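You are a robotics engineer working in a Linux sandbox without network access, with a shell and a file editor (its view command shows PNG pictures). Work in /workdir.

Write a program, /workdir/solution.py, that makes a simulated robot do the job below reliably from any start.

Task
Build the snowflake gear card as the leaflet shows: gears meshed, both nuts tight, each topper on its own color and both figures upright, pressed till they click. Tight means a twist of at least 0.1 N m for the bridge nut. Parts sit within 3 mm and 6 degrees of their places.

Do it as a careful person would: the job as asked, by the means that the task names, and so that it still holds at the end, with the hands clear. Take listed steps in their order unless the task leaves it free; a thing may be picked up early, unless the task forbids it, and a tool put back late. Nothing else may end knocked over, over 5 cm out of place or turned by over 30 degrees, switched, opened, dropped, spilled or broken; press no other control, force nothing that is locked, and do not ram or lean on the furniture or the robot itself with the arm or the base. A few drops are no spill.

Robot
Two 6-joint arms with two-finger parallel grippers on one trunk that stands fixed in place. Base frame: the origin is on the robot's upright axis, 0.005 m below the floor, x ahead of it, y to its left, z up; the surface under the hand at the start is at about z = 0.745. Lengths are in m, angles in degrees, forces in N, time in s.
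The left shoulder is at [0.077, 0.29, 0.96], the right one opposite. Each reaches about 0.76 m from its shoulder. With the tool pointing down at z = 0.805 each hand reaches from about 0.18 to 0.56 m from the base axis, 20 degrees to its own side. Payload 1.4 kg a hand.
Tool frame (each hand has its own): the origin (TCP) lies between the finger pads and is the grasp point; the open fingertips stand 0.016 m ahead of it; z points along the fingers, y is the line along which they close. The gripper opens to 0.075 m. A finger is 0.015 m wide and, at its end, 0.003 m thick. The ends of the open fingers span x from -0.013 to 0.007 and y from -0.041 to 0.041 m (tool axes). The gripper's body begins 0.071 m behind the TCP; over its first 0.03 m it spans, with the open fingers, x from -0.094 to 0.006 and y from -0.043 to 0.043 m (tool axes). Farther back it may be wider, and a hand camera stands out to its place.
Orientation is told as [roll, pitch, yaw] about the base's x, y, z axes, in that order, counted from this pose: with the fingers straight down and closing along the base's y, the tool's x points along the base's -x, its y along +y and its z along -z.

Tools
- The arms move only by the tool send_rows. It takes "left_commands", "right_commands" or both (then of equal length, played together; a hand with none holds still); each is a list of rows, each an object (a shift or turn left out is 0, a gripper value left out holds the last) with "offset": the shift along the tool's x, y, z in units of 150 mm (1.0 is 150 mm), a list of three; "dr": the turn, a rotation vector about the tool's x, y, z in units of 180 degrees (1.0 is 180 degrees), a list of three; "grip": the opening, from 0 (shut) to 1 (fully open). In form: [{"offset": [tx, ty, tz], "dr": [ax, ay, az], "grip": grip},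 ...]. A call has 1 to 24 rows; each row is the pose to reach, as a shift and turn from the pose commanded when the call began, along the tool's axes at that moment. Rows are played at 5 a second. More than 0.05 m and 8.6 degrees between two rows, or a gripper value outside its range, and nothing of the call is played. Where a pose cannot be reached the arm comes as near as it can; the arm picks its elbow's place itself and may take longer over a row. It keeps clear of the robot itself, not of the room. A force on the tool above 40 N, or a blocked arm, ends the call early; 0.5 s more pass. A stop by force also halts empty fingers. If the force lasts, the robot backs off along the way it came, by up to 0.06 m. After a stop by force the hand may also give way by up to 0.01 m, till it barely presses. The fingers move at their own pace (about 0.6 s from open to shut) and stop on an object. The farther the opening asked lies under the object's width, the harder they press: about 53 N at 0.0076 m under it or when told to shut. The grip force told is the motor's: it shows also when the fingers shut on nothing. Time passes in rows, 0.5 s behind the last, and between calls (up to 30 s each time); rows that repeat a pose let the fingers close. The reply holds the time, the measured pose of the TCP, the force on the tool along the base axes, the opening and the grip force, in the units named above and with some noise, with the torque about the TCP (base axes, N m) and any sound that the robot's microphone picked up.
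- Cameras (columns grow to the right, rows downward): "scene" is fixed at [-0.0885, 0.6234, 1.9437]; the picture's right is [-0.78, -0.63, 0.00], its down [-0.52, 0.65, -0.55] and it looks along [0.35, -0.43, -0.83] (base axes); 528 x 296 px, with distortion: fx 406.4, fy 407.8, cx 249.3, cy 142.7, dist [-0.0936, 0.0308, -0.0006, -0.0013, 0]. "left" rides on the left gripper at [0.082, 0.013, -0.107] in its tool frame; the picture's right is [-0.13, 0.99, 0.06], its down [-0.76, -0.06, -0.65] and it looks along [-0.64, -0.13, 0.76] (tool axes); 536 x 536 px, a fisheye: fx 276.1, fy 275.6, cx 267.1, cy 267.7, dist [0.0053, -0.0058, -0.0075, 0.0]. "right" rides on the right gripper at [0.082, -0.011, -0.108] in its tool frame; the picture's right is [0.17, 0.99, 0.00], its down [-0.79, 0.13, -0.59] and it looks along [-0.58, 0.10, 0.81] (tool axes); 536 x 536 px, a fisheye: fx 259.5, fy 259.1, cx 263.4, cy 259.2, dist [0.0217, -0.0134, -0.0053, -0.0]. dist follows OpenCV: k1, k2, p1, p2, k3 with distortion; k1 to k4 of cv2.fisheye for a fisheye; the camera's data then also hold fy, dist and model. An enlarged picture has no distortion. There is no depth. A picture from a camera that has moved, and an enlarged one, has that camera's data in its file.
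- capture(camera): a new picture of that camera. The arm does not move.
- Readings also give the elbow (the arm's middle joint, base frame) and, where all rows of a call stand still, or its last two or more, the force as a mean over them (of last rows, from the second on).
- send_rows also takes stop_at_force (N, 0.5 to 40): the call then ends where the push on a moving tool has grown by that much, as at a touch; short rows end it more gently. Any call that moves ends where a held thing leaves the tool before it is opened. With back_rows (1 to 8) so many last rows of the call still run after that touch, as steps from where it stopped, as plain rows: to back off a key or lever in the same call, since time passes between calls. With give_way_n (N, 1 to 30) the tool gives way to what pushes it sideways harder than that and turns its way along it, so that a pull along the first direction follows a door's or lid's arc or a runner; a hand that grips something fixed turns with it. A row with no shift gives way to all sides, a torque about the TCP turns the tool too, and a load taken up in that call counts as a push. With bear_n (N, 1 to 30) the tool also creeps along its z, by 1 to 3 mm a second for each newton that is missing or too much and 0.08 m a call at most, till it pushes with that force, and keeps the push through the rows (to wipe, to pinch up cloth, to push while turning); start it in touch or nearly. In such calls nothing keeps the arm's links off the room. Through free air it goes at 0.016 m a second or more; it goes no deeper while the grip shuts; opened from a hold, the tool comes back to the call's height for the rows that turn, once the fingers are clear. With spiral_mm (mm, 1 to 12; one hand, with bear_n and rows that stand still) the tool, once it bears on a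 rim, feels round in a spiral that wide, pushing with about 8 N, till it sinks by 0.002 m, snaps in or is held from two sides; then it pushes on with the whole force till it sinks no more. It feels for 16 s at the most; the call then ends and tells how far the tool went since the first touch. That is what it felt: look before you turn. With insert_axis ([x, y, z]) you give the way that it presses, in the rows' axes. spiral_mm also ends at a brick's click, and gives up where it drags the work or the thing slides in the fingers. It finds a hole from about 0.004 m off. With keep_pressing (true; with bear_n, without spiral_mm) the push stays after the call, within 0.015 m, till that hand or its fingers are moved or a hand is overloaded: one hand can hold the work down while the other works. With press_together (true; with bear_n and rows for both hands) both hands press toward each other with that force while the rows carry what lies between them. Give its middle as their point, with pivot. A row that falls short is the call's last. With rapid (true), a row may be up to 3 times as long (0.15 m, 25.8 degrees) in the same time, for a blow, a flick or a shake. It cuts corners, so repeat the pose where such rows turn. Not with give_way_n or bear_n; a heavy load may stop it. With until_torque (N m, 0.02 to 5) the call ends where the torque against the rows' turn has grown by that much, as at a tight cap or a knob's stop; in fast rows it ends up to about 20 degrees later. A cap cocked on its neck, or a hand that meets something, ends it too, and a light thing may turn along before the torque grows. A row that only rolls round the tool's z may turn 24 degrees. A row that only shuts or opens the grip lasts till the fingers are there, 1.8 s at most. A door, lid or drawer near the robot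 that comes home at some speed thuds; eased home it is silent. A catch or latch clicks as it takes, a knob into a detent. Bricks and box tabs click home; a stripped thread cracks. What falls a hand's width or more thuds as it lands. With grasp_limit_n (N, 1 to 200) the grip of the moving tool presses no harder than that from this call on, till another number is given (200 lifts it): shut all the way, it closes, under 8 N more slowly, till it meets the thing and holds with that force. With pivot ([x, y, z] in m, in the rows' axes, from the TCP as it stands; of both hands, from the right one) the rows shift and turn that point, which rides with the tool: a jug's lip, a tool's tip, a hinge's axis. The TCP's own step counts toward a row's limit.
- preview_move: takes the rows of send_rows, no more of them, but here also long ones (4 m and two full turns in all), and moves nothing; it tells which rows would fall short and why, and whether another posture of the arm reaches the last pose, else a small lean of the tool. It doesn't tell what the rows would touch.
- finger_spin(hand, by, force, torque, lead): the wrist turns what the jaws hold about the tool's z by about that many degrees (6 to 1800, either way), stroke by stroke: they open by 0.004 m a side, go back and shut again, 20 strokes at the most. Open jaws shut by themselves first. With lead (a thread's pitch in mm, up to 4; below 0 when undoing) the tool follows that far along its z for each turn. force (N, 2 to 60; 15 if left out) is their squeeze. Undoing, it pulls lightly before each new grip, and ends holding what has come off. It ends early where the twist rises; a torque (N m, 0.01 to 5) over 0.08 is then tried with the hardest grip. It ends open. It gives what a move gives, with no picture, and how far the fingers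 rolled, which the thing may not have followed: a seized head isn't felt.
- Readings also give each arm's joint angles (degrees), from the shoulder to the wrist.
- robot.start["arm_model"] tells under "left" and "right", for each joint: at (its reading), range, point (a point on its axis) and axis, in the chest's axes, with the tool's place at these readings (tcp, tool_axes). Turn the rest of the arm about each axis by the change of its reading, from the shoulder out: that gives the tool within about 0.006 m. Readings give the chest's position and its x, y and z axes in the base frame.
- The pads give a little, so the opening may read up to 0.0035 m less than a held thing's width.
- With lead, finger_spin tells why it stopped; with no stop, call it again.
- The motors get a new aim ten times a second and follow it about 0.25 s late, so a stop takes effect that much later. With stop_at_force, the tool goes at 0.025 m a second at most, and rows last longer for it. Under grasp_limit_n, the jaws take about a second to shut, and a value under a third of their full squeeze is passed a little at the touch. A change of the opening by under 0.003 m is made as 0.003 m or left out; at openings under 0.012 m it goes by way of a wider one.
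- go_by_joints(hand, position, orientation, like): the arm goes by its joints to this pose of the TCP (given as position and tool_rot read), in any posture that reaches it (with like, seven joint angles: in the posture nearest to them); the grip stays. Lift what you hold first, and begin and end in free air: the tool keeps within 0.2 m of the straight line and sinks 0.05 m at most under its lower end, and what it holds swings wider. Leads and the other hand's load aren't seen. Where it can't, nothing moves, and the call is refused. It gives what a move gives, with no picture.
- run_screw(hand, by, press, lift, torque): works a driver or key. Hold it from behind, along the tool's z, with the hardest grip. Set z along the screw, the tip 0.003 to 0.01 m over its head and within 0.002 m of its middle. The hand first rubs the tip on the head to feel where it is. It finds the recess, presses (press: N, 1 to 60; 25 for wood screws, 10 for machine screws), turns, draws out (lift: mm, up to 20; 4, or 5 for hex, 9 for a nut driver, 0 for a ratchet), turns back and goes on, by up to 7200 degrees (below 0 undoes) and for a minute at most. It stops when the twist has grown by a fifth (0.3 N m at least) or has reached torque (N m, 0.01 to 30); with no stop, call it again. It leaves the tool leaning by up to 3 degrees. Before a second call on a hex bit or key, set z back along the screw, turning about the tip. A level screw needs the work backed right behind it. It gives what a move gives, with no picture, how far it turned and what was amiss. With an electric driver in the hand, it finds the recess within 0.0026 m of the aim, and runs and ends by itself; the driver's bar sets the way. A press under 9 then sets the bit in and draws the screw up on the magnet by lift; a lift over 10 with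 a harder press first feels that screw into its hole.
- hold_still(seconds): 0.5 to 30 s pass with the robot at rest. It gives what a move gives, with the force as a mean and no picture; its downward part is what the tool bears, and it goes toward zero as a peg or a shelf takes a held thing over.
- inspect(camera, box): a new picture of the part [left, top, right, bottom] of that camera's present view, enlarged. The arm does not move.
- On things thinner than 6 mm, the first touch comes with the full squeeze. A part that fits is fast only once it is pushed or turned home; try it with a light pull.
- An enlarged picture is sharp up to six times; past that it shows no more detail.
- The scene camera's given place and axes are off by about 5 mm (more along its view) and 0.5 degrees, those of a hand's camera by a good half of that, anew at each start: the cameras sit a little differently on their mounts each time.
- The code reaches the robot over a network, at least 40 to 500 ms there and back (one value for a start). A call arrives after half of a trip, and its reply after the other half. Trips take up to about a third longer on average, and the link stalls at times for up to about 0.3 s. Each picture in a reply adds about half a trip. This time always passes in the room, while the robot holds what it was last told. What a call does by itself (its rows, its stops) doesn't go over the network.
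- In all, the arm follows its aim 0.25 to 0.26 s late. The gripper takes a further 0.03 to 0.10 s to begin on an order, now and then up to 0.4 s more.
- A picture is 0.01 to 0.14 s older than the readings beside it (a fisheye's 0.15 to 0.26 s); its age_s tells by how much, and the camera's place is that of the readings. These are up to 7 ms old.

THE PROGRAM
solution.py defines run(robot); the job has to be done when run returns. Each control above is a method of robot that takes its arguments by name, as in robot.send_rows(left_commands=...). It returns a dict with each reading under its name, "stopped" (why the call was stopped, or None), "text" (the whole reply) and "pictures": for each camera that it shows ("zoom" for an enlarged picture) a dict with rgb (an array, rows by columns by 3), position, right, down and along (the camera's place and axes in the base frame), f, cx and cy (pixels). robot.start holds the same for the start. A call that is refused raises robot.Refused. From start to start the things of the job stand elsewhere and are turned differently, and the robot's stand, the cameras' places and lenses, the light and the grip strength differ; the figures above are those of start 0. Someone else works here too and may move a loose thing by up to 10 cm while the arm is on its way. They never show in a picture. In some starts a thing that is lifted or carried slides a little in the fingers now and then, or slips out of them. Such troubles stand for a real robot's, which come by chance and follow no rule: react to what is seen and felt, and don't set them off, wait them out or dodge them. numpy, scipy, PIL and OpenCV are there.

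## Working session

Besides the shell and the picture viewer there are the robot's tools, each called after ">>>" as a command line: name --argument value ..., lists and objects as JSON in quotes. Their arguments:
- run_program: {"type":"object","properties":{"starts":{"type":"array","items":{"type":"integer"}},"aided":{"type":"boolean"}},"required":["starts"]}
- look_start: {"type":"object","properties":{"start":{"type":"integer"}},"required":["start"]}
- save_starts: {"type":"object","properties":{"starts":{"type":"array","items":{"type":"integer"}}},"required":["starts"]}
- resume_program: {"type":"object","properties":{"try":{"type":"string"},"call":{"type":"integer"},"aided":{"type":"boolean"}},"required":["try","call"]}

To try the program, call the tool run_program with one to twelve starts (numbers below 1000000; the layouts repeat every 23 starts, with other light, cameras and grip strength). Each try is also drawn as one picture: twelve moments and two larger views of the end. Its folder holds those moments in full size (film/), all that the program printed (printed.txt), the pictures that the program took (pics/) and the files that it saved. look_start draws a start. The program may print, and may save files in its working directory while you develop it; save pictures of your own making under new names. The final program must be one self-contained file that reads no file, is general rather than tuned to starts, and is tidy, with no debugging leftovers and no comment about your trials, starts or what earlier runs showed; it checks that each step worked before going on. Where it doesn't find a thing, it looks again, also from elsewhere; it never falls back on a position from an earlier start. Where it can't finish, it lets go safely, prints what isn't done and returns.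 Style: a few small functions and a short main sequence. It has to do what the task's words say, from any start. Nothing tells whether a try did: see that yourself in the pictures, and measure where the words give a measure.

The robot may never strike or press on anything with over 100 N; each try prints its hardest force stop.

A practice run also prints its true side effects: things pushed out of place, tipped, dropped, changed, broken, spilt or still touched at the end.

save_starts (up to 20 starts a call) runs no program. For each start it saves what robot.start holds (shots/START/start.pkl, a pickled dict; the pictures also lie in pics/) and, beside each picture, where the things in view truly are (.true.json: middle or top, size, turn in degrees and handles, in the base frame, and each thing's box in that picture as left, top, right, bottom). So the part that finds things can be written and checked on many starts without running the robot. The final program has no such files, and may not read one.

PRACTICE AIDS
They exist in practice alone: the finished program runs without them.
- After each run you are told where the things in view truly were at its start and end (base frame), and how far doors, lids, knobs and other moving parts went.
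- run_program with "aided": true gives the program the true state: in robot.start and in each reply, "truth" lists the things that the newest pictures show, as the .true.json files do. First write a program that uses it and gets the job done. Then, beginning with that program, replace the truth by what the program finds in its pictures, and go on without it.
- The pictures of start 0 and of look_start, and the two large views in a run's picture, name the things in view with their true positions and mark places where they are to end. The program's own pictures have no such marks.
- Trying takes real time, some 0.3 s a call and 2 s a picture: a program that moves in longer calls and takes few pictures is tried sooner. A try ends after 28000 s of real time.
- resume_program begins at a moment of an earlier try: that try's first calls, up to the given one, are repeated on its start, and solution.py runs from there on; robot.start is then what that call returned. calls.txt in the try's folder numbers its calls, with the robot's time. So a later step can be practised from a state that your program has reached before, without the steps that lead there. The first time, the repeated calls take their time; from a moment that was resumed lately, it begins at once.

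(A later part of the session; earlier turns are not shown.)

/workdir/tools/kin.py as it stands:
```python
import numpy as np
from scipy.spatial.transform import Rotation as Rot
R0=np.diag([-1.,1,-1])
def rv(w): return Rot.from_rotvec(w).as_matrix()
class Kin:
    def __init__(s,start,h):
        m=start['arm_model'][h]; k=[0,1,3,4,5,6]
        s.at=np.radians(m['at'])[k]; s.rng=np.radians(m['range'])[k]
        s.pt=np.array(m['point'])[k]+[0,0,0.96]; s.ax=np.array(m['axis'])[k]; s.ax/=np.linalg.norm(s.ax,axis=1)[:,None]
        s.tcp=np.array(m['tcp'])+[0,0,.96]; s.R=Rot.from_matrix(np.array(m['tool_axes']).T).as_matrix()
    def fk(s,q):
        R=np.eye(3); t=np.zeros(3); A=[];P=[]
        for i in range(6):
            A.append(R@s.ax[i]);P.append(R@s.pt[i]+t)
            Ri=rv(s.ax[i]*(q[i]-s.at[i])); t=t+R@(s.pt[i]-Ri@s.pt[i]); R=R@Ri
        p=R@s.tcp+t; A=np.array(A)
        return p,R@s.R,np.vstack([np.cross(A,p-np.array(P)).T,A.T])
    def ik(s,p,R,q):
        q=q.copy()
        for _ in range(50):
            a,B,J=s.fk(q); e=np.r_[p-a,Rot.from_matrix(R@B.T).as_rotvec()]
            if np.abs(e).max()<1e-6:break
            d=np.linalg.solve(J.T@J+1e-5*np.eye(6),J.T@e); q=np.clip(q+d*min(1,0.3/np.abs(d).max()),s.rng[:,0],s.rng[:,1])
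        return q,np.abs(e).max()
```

View /tmp/m.png

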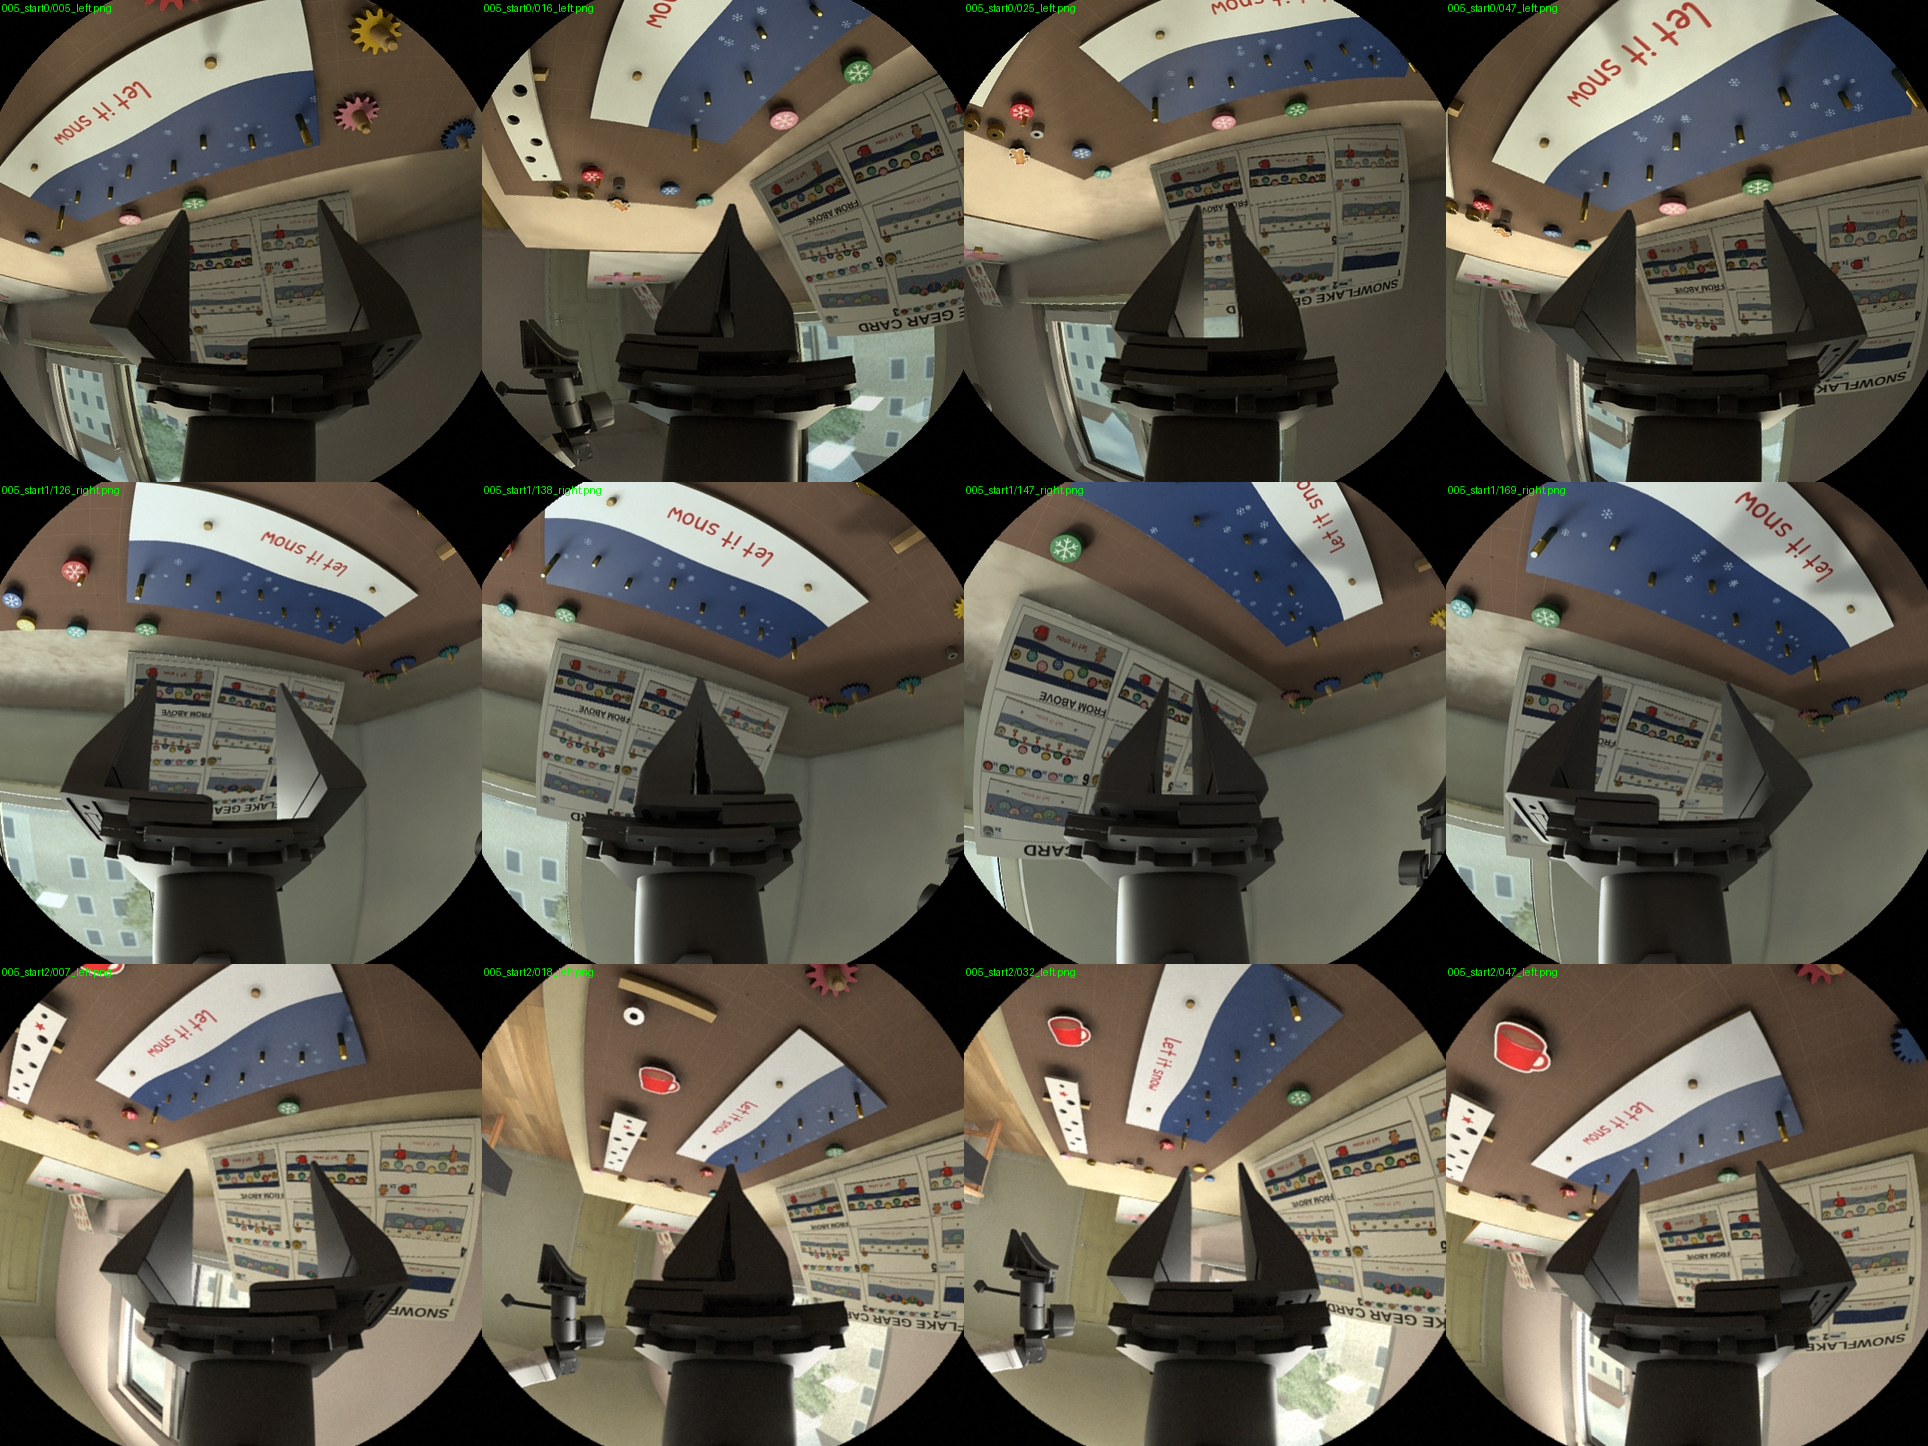

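```bash
cd /workdir; cat tools/kin.py > solution.py; cat >> solution.py <<'EOF'
import time,pickle,os
def pose(r,h):
    return np.array(r[h+'_position']), Rot.from_euler('xyz',r[h+'_tool_rot'],degrees=True).as_matrix()@R0
def ori(r,p,y): return Rot.from_euler('xyz',[r,p,y],degrees=True).as_matrix()@R0
def run(robot):
    np.set_printoptions(suppress=True,linewidth=200,precision=4)
    cmd={h:pose(robot.start,h) for h in ('left','right')}
    K={h:Kin(robot.start,h) for h in cmd}
    h='left'
    def play(poses,tag,**kw):
        p0,Rc=cmd[h]
        rows=[dict(offset=list(Rc.T@(p-p0)/0.15),dr=list(Rot.from_matrix(Rc.T@R).as_rotvec()/np.pi)) for p,R in poses]
        r=robot.send_rows(**{h+'_commands':rows},**kw)
        cmd[h]=poses[-1]
        q=np.radians(r[h+'_joint angles'])[[0,1,3,4,5,6]]
        qc=K[h].ik(*cmd[h],q)[0]
        print(tag,r['time_s'],np.round((cmd[h][0]-P)*1000,1),np.round((r[h+'_position']-P)*1000,1),np.degrees(q-qc).round(1),r[h+'_wrist_force'],r['stopped'])
        return r
    def go(p,R,n=1,hold=0,tag='',**kw):
        p0,Rc=cmd[h]; w=Rot.from_matrix(Rc.T@R).as_rotvec()
        return play([(p0+(p-p0)*t,Rc@rv(w*t)) for t in np.minimum(1,np.arange(1,n+hold+1)/n)],tag,**kw)
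    P=np.array([0.5,0.05,0.84]);R=ori(0,-30,-28)
    go(P,R,10)
    v=robot.start['left_position'][0]
    if abs(v-0.3108)<0.001:
        for i in range(8): go(P,R,tag='zero')
        for i in range(20): go(P+[0.0001*(i+1),0,0],R,tag='0.1')
        for i in range(20): go(P+[0.002+0.0005*(i+1),0,0],R,tag='0.5')
        for i in range(20): go(P+[0.012+0.0005*(i+1),0,0],R,n=4,tag='0.5x4')
        for i in range(20): go(P+[0.022-0.001*(i+1),0,0],R,n=1,tag='1 sf',stop_at_force=35)
    elif abs(v-0.2712)<0.001:
        for n in (1,4,10):
            for i in range(10):
                play([(P+[0,0,0.02],R)]*3+[(P+[0,0,0.02*(1-(k+1)/n)],R) for k in range(n)],'rep%d'%n)
        for i in range(10):
                play([(P+[0,0,0.02],R)]*3+[(P+[0,0,0.02*0.5**k],R) for k in range(10)],'repexp')
        for i in range(10):
                play([(P+[0,0,0.02],R)]*3+[(P,R)]*8,'rephold')
    else:
        q=K[h].ik(P,R,np.radians([28,44,79,25,90,0]))[0]
        for i in range(10):
            play([K[h].fk(q+np.radians([.6,1.6,1,1,1,.7])*(-1)**k*(1-k/9))[:2] for k in range(10)],'degauss')
        for i in range(10):
            play([K[h].fk(q+np.radians([.6,1.6,1,1,1,.7])*(-1)**(k//2)*(1-(k//2)/7))[:2] for k in range(16)],'degauss2')
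        for i in range(20): go(P,R@rv([0,0,np.radians(0.2*(i+1))]),tag='roll')
EOF
```

```text
(no output)
```

>>> run_program --starts '[0,1,2]'

```text
start 0: the program ran to its end; ended at 81 s after 89 calls; force stops 0; side effects: none; picture: runs/006_start0/film.png
truly, at the start (base frame, m): red gear middle [0.393, 0.148, 0.764], turned 86.0 degrees; green gear middle [0.304, 0.402, 0.764], turned 102.0 degrees; yellow gear middle [0.456, 0.251, 0.764], turned 113.0 degrees; blue gear middle [0.593, 0.381, 0.764], turned 57.0 degrees; pink gear middle [0.535, 0.237, 0.764], turned 17.0 degrees; teal gear middle [0.435, 0.361, 0.764], turned -36.0 degrees; steel spacer middle [0.416, 0.417, 0.751], turned -76.0 degrees; steel spacer middle [0.462, -0.218, 0.757], turned -163.0 degrees; white bridge strip middle [0.342, -0.079, 0.761], turned -84.0 degrees; red snowflake topper middle [0.424, -0.196, 0.763], turned -26.0 degrees; green snowflake topper middle [0.6, 0.055, 0.757], turned -173.0 degrees; yellow snowflake topper middle [0.362, 0.095, 0.757], turned -108.0 degrees; blue snowflake topper middle [0.535, -0.215, 0.757], turned 169.0 degrees; pink snowflake topper middle [0.588, -0.033, 0.757], turned 84.0 degrees; teal snowflake topper middle [0.601, -0.239, 0.757], turned -85.0 degrees; bridge nut middle [0.416, -0.253, 0.757], turned -5.0 degrees
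truly, at the end (base frame, m): red gear middle [0.393, 0.148, 0.764], turned 86.0 degrees; green gear middle [0.304, 0.402, 0.764], turned 102.0 degrees; yellow gear middle [0.456, 0.251, 0.764], turned 113.0 degrees; blue gear middle [0.593, 0.381, 0.764], turned 57.0 degrees; pink gear middle [0.535, 0.237, 0.764], turned 17.0 degrees; teal gear middle [0.435, 0.361, 0.764], turned -36.0 degrees; steel spacer middle [0.416, 0.417, 0.751], turned -76.0 degrees; steel spacer middle [0.462, -0.218, 0.757], turned -163.0 degrees; white bridge strip middle [0.342, -0.079, 0.761], turned -84.0 degrees; red snowflake topper middle [0.424, -0.196, 0.763], turned -26.0 degrees; green snowflake topper middle [0.6, 0.055, 0.757], turned -173.0 degrees; yellow snowflake topper middle [0.362, 0.095, 0.757], turned -108.0 degrees; blue snowflake topper middle [0.535, -0.215, 0.757], turned 169.0 degrees; pink snowflake topper middle [0.588, -0.033, 0.757], turned 84.0 degrees; teal snowflake topper middle [0.601, -0.239, 0.757], turned -85.0 degrees; bridge nut middle [0.416, -0.253, 0.757], turned -5.0 degrees
-5.4, 1.9, -1.5] None
0.5x4 59.0 [19.5  0.   0. ] [18.2 -4.   5.2] [ 0.6 -0.6 -0.1  0.2  0.6  0.5] [-7.1, 2.7, -1.0] None
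0.5x4 60.3 [20.  0.  0.] [18.2 -3.7  5. ] [ 0.6 -0.7  0.2  0.1  0.6  0.5] [-3.7, 1.4, 0.9] None
0.5x4 61.7 [20.5  0.   0. ] [18.5 -3.3  5. ] [ 0.6 -0.8  0.3  0.   0.5  0.4] [-4.3, 0.6, -0.1] None
0.5x4 63.0 [21.  0.  0.] [19.2 -3.5  5.5] [ 0.6 -0.8  0.2  0.1  0.5  0.5] [-5.3, 1.6, 0.1] None
0.5x4 64.4 [21.5  0.   0. ] [19.6 -3.7  6.1] [ 0.6 -0.8  0.1  0.3  0.6  0.5] [-7.6, 4.1, 0.1] None
0.5x4 65.7 [22.  0.  0.] [20.8 -3.8  5.9] [ 0.5 -0.8 -0.   0.2  0.6  0.4] [-4.3, 2.7, -0.3] None
1 sf 66.5 [21.  0.  0.] [20.8 -3.8  6. ] [ 0.5 -0.6 -0.3  0.3  0.5  0.4] [-4.0, 0.1, -0.5] None
1 sf 67.2 [20.  0.  0.] [20.8 -3.7  5.9] [ 0.4 -0.4 -0.6  0.5  0.5  0.3] [-6.0, 1.7, -0.6] None
1 sf 68.0 [19.  0.  0.] [20.5 -4.   6. ] [ 0.5 -0.2 -1.   0.6  0.5  0.3] [-0.3, -0.6, 0.0] None
1 sf 68.7 [18.  0.  0.] [20.  -3.6  5.4] [ 0.4 -0.1 -1.1  0.7  0.5  0.2] [5.1, -2.8, 0.9] None
1 sf 69.5 [17.  0.  0.] [19.9 -3.7  5.2] [ 0.3  0.2 -1.5  0.8  0.4  0.2] [1.4, -0.1, 0.7] None
1 sf 70.2 [16.  0.  0.] [16.9 -2.4  2. ] [ 0.3  0.3 -1.1  0.9  0.4  0.1] [2.8, -2.1, 0.8] None
1 sf 71.0 [15.  0.  0.] [14.7 -1.4 -0.4] [ 0.3  0.5 -1.   1.   0.4  0.2] [4.8, -2.4, 0.5] None
1 sf 71.7 [14.  0.  0.] [11.8 -0.6 -3.8] [ 0.3  0.6 -0.6  0.9  0.3  0.1] [5.1, -2.7, -0.1] None
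1 sf 72.5 [13.  0.  0.] [11.8 -0.6 -3.9] [ 0.2  0.8 -1.   1.   0.3  0.1] [4.8, -2.9, -0.6] None
1 sf 73.2 [12.  0.  0.] [10.7 -0.3 -4.8] [ 0.2  1.  -0.9  1.1  0.3  0. ] [4.6, -1.2, -1.1] None
1 sf 74.0 [11.  0.  0.] [10.  -0.7 -5.2] [ 0.2  1.1 -1.1  1.1  0.4 -0. ] [4.8, -2.7, -0.3] None
1 sf 74.7 [10.  0.  0.] [ 8.6  0.3 -5.6] [ 0.1  1.  -0.9  1.   0.2 -0.1] [5.0, -2.3, -0.9] None
1 sf 75.7 [9. 0. 0.] [ 8.1  0.2 -5.4] [ 0.1  1.1 -0.9  1.   0.3 -0.2] [6.7, -3.2, 0.0] None
1 sf 76.5 [8. 0. 0.] [ 7.3  0.6 -5.6] [ 0.   1.1 -0.9  1.   0.3 -0.2] [7.9, -3.6, -2.1] None
1 sf 77.2 [7. 0. 0.] [ 5.8  0.9 -5.3] [ 0.1  1.  -0.9  1.1  0.2 -0.3] [6.1, -2.7, -0.1] None
1 sf 78.0 [6. 0. 0.] [ 5.8  0.9 -5.4] [-0.   1.2 -1.2  1.2  0.2 -0.3] [5.5, -2.6, -0.6] None
1 sf 78.8 [5. 0. 0.] [ 4.7  1.5 -5.7] [-0.1  1.1 -1.   1.1  0.2 -0.3] [5.8, -2.9, 0.2] None
1 sf 79.5 [4. 0. 0.] [ 3.3  1.5 -5.6] [-0.   1.  -0.8  1.   0.1 -0.3] [8.5, -3.5, -0.8] None
1 sf 80.2 [3. 0. 0.] [ 2.8  1.2 -6.1] [-0.1  1.2 -1.1  1.   0.1 -0.3] [4.6, -2.9, -0.1] None
1 sf 81.0 [2. 0. 0.] [ 0.9  0.  -6.3] [ 0.2  1.2 -0.9  1.   0.1 -0.1] [3.4, -1.5, -0.5] None

start 1: the program ran to its end; ended at 134 s after 51 calls; force stops 0; side effects: none; picture: runs/006_start1/film.png
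truly, at the start (base frame, m): red gear middle [0.262, 0.05, 0.755], turned 82.0 degrees; green gear middle [0.579, 0.308, 0.755], turned -68.0 degrees; yellow gear middle [0.309, 0.191, 0.755], turned 65.0 degrees; blue gear middle [0.514, 0.27, 0.755], turned 107.0 degrees; pink gear middle [0.58, 0.258, 0.755], turned -64.0 degrees; teal gear middle [0.434, 0.311, 0.755], turned 51.0 degrees; steel spacer middle [0.349, 0.264, 0.749], turned -113.0 degrees; steel spacer middle [0.351, -0.206, 0.749], turned -90.0 degrees; white bridge strip middle [0.259, -0.193, 0.745], turned 92.0 degrees; red snowflake topper middle [0.486, -0.2, 0.754], turned 57.0 degrees; green snowflake topper middle [0.57, -0.128, 0.748], turned -74.0 degrees; yellow snowflake topper middle [0.572, -0.28, 0.748], turned -95.0 degrees; blue snowflake topper middle [0.524, -0.281, 0.748], turned 17.0 degrees; pink snowflake topper middle [0.463, -0.308, 0.748], turned -158.0 degrees; teal snowflake topper middle [0.586, -0.214, 0.748], turned 51.0 degrees; bridge nut middle [0.323, 0.023, 0.749], turned 77.0 degrees
truly, at the end (base frame, m): red gear middle [0.262, 0.05, 0.755], turned 82.0 degrees; green gear middle [0.579, 0.308, 0.755], turned -68.0 degrees; yellow gear middle [0.309, 0.191, 0.755], turned 65.0 degrees; blue gear middle [0.514, 0.27, 0.755], turned 107.0 degrees; pink gear middle [0.58, 0.258, 0.755], turned -64.0 degrees; teal gear middle [0.434, 0.311, 0.755], turned 51.0 degrees; steel spacer middle [0.349, 0.264, 0.749], turned -113.0 degrees; steel spacer middle [0.351, -0.206, 0.749], turned -90.0 degrees; white bridge strip middle [0.259, -0.193, 0.745], turned 92.0 degrees; red snowflake topper middle [0.486, -0.2, 0.754], turned 57.0 degrees; green snowflake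 topper middle [0.57, -0.128, 0.748], turned -74.0 degrees; yellow snowflake topper middle [0.572, -0.28, 0.748], turned -95.0 degrees; blue snowflake topper middle [0.524, -0.281, 0.748], turned 17.0 degrees; pink snowflake topper middle [0.463, -0.308, 0.748], turned -158.0 degrees; teal snowflake topper middle [0.586, -0.214, 0.748], turned 51.0 degrees; bridge nut middle [0.323, 0.023, 0.749], turned 77.0 degrees
3  0.1  0.4  0.2] [-0.3, -0.7, 2.1] None
rep10 55.5 [0. 0. 0.] [ 2.5 -2.   8.5] [ 0.1 -0.7 -0.5  0.2  0.4  0.2] [0.7, -0.7, 2.3] None
rep10 59.0 [0. 0. 0.] [ 1.9 -1.8  7.6] [ 0.2 -0.7 -0.4  0.1  0.4  0.2] [0.4, -1.0, 1.9] None
rep10 62.3 [0. 0. 0.] [ 1.7 -1.6  7.6] [ 0.2 -0.7 -0.4  0.2  0.4  0.2] [1.0, -1.5, 2.2] None
rep10 65.6 [0. 0. 0.] [ 1.7 -1.6  7.1] [ 0.2 -0.7 -0.3  0.1  0.4  0.2] [0.2, -0.9, 1.5] None
rep10 68.9 [0. 0. 0.] [ 2.  -1.8  7.4] [ 0.2 -0.7 -0.4  0.1  0.4  0.2] [-1.4, -0.5, 3.2] None
rep10 72.2 [0. 0. 0.] [ 1.4 -1.5  6.7] [ 0.2 -0.7 -0.2  0.   0.4  0.2] [2.4, -1.5, 1.7] None
repexp 75.5 [0. 0. 0.] [ 1.2 -1.4  6.6] [ 0.2 -0.7 -0.2  0.1  0.4  0.2] [0.3, -0.5, 1.6] None
repexp 78.8 [0. 0. 0.] [ 1.4 -1.5  7.1] [ 0.2 -0.7 -0.3  0.2  0.4  0.2] [0.9, -0.6, 1.5] None
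repexp 82.1 [0. 0. 0.] [ 1.4 -1.5  6.7] [ 0.2 -0.7 -0.2  0.1  0.4  0.2] [1.0, 0.1, 1.4] None
repexp 85.4 [0. 0. 0.] [ 2.3 -1.8  7.9] [ 0.1 -0.7 -0.5  0.2  0.4  0.2] [0.2, -0.6, 1.8] None
repexp 88.7 [0. 0. 0.] [ 2.2 -1.9  7.6] [ 0.2 -0.7 -0.4  0.1  0.4  0.2] [1.0, -1.2, 1.4] None
repexp 92.0 [0. 0. 0.] [ 1.3 -1.5  6.9] [ 0.2 -0.7 -0.2  0.1  0.4  0.2] [0.3, -0.1, 1.7] None
repexp 95.3 [0. 0. 0.] [ 2.4 -1.9  8.7] [ 0.1 -0.7 -0.7  0.4  0.4  0.2] [0.3, 0.0, 0.8] None
repexp 98.7 [0. 0. 0.] [ 2.3 -1.9  8.4] [ 0.2 -0.7 -0.6  0.3  0.4  0.2] [0.4, -1.2, 1.5] None
repexp 102.0 [0. 0. 0.] [ 2.3 -2.1  7.6] [ 0.2 -0.7 -0.4  0.1  0.4  0.2] [1.6, -0.5, 2.4] None
repexp 105.3 [0. 0. 0.] [ 1.7 -1.5  7.2] [ 0.1 -0.7 -0.3  0.1  0.4  0.2] [0.4, -1.2, 1.3] None
rephold 108.2 [0. 0. 0.] [ 3.  -2.5  7.7] [ 0.2 -0.7 -0.3 -0.2  0.4  0.2] [0.8, -1.3, 0.9] None
rephold 111.1 [0. 0. 0.] [ 1.8 -1.8  6.3] [ 0.1 -0.7 -0.1 -0.2  0.4  0.2] [0.7, -1.2, 1.7] None
rephold 114.0 [0. 0. 0.] [ 2.7 -2.1  7.5] [ 0.1 -0.7 -0.3 -0.2  0.4  0.2] [2.1, -1.2, 1.3] None
rephold 116.9 [0. 0. 0.] [ 3.5 -2.5  8.8] [ 0.1 -0.7 -0.5 -0.1  0.4  0.2] [0.9, -1.2, 2.0] None
rephold 119.8 [0. 0. 0.] [ 3.6 -2.6  9.1] [ 0.1 -0.7 -0.6 -0.1  0.4  0.2] [0.5, -0.7, 1.5] None
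rephold 122.7 [0. 0. 0.] [ 3.1 -2.3  8.3] [ 0.2 -0.7 -0.5  0.   0.4  0.2] [1.2, -0.7, 2.0] None
rephold 125.6 [0. 0. 0.] [ 3.4 -2.2  8.5] [ 0.1 -0.7 -0.5  0.   0.4  0.2] [0.5, -0.4, 1.6] None
rephold 128.6 [0. 0. 0.] [ 3.2 -2.1  8.2] [ 0.1 -0.7 -0.5 -0.1  0.4  0.2] [0.6, -0.5, 1.5] None
rephold 131.5 [0. 0. 0.] [ 4.1 -2.6  9.6] [ 0.1 -0.7 -0.7  0.   0.4  0.2] [0.8, -1.8, 2.6] None
rephold 134.4 [0. 0. 0.] [ 3.4 -2.4  9. ] [ 0.1 -0.7 -0.6  0.1  0.4  0.2] [-0.3, 0.0, 2.0] None

start 2: the program ran to its end; ended at 82 s after 41 calls; force stops 0; side effects: none; picture: runs/006_start2/film.png
truly, at the start (base frame, m): red gear middle [0.451, 0.15, 0.765], turned 33.0 degrees; green gear middle [0.508, 0.347, 0.763], turned -106.0 degrees; yellow gear middle [0.417, 0.29, 0.765], turned 10.0 degrees; blue gear middle [0.516, 0.213, 0.765], turned 125.0 degrees; pink gear middle [0.601, 0.3, 0.765], turned 154.0 degrees; teal gear middle [0.315, 0.268, 0.765], turned -15.0 degrees; steel spacer middle [0.367, 0.053, 0.759], turned -89.0 degrees; steel spacer middle [0.534, -0.296, 0.759], turned -133.0 degrees; white bridge strip middle [0.4, -0.203, 0.762], turned -89.0 degrees; red snowflake topper middle [0.556, -0.185, 0.764], turned 156.0 degrees; green snowflake topper middle [0.635, 0.021, 0.759], turned -118.0 degrees; yellow snowflake topper middle [0.647, -0.249, 0.759], turned -79.0 degrees; blue snowflake topper middle [0.699, -0.308, 0.753], turned 167.0 degrees; pink snowflake topper middle [0.371, -0.366, 0.759], turned 170.0 degrees; teal snowflake topper middle [0.637, -0.297, 0.759], turned -137.0 degrees; bridge nut middle [0.561, -0.336, 0.759], turned -58.0 degrees
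truly, at the end (base frame, m): red gear middle [0.451, 0.15, 0.765], turned 33.0 degrees; green gear middle [0.508, 0.347, 0.763], turned -106.0 degrees; yellow gear middle [0.417, 0.29, 0.765], turned 10.0 degrees; blue gear middle [0.516, 0.213, 0.765], turned 125.0 degrees; pink gear middle [0.601, 0.3, 0.765], turned 154.0 degrees; teal gear middle [0.315, 0.268, 0.765], turned -15.0 degrees; steel spacer middle [0.367, 0.053, 0.759], turned -89.0 degrees; steel spacer middle [0.534, -0.296, 0.759], turned -133.0 degrees; white bridge strip middle [0.4, -0.203, 0.762], turned -89.0 degrees; red snowflake topper middle [0.556, -0.185, 0.764], turned 156.0 degrees; green snowflake topper middle [0.635, 0.021, 0.759], turned -118.0 degrees; yellow snowflake topper middle [0.647, -0.249, 0.759], turned -79.0 degrees; blue snowflake topper middle [0.699, -0.308, 0.753], turned 167.0 degrees; pink snowflake topper middle [0.371, -0.366, 0.759], turned 170.0 degrees; teal snowflake topper middle [0.637, -0.297, 0.759], turned -137.0 degrees; bridge nut middle [0.561, -0.336, 0.759], turned -58.0 degrees
.1  0.1 -0.   0.2 -0.1 -0. ] [-3.4, 1.1, -1.3] None
degauss2 47.5 [-0.  0. -0.] [-1.5  0.6 -1.2] [ 0.  -0.   0.3  0.   0.  -0. ] [-3.6, 1.3, -0.3] None
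degauss2 51.3 [-0.  0. -0.] [-1.   0.7  0. ] [-0.1 -0.1  0.2  0.1 -0.1 -0. ] [-1.4, 0.8, -0.3] None
degauss2 55.1 [-0.  0. -0.] [-1.3  0.7 -2.7] [-0.1  0.2  0.2  0.  -0.1  0.1] [-2.3, 1.3, -1.2] None
degauss2 58.9 [-0.  0. -0.] [-3.4  0.6 -3.5] [ 0.1  0.1  0.4  0.2 -0.1  0.2] [-1.7, 0.7, -1.0] None
degauss2 62.7 [-0.  0. -0.] [-0.7  0.1 -2.4] [ 0.   0.2  0.1 -0.1  0.  -0. ] [2.7, -1.3, -0.6] None
degauss2 66.5 [-0.  0. -0.] [-0.3 -0.1 -1.2] [ 0.   0.1  0.1 -0.2 -0.1  0.1] [1.7, -2.1, -0.4] None
roll 67.3 [0. 0. 0.] [-0.4 -0.1 -1.3] [ 0.   0.2  0.1 -0.2 -0.1  0.3] [0.8, 0.4, -0.9] None
roll 68.2 [0. 0. 0.] [-0.3  0.1 -1.5] [-0.1  0.2  0.1 -0.2 -0.1  0. ] [-4.4, 2.4, 0.5] None
roll 69.0 [0. 0. 0.] [-0.2  0.2 -1.3] [-0.   0.2  0.1 -0.2 -0.1  0.2] [0.8, -0.6, -0.4] None
roll 69.8 [0. 0. 0.] [-0.3 -0.1 -1.2] [-0.   0.1  0.1 -0.2 -0.   0.2] [2.4, -1.2, -0.9] None
roll 70.5 [0. 0. 0.] [-0.4 -0.1 -1.3] [-0.1  0.1  0.1 -0.2 -0.1  0.4] [2.3, -0.4, -0.3] None
roll 71.3 [0. 0. 0.] [-0.4 -0.1 -1.3] [-0.1  0.1  0.1 -0.2 -0.1  0.6] [1.5, -1.1, 0.2] None
roll 72.1 [0. 0. 0.] [-0.4 -0.2 -1.3] [-0.1  0.1  0.1 -0.2 -0.1  0.6] [2.3, -0.8, 0.3] None
roll 72.9 [0. 0. 0.] [-0.4 -0.2 -1.3] [-0.   0.1  0.1 -0.2 -0.2  0.5] [1.9, -1.4, 0.4] None
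roll 73.7 [0. 0. 0.] [-0.4 -0.1 -1.3] [-0.   0.1  0.1 -0.2 -0.2  0.5] [1.6, 0.4, -0.3] None
roll 74.5 [0. 0. 0.] [-0.3  0.  -1.3] [-0.1  0.1  0.1 -0.2 -0.2  0.6] [2.2, -1.3, 0.0] None
roll 75.3 [0. 0. 0.] [-0.3  0.1 -1.3] [-0.1  0.1  0.1 -0.2 -0.2  0.6] [1.8, -0.7, -0.1] None
roll 76.1 [0. 0. 0.] [-0.2  0.2 -1.3] [-0.1  0.1  0.1 -0.2 -0.2  0.6] [2.5, -1.2, -0.1] None
roll 76.9 [0. 0. 0.] [-0.2  0.3 -1.3] [-0.1  0.1  0.1 -0.2 -0.1  0.7] [1.7, -0.7, 0.1] None
roll 77.7 [0. 0. 0.] [-0.1  0.4 -1.3] [-0.1  0.1  0.1 -0.2 -0.1  0.6] [2.3, -0.6, 0.6] None
roll 78.5 [0. 0. 0.] [ 0.2  0.6 -1.5] [-0.2  0.1  0.1 -0.2 -0.1  0.5] [2.1, -0.8, 0.5] None
roll 79.3 [0. 0. 0.] [ 0.2  0.6 -1.5] [-0.2  0.1  0.1 -0.2 -0.1  0.7] [2.6, -0.5, -0.5] None
roll 80.1 [0. 0. 0.] [ 0.5  1.1 -1.5] [-0.3  0.1  0.1 -0.2 -0.2  0.3] [3.2, -0.9, 0.3] None
roll 80.9 [0. 0. 0.] [ 0.3  1.  -1.5] [-0.2  0.1  0.2 -0.2 -0.1  0.4] [3.0, -1.3, 0.8] None
roll 81.7 [0. 0. 0.] [ 0.3  1.  -1.6] [-0.2  0.1  0.2 -0.2 -0.2  0.6] [3.8, -2.1, -0.3] None
roll 82.4 [0. 0. 0.] [ 0.3  1.  -1.6] [-0.2  0.1  0.2 -0.2 -0.2  0.7] [3.6, -1.7, -0.4] None
```

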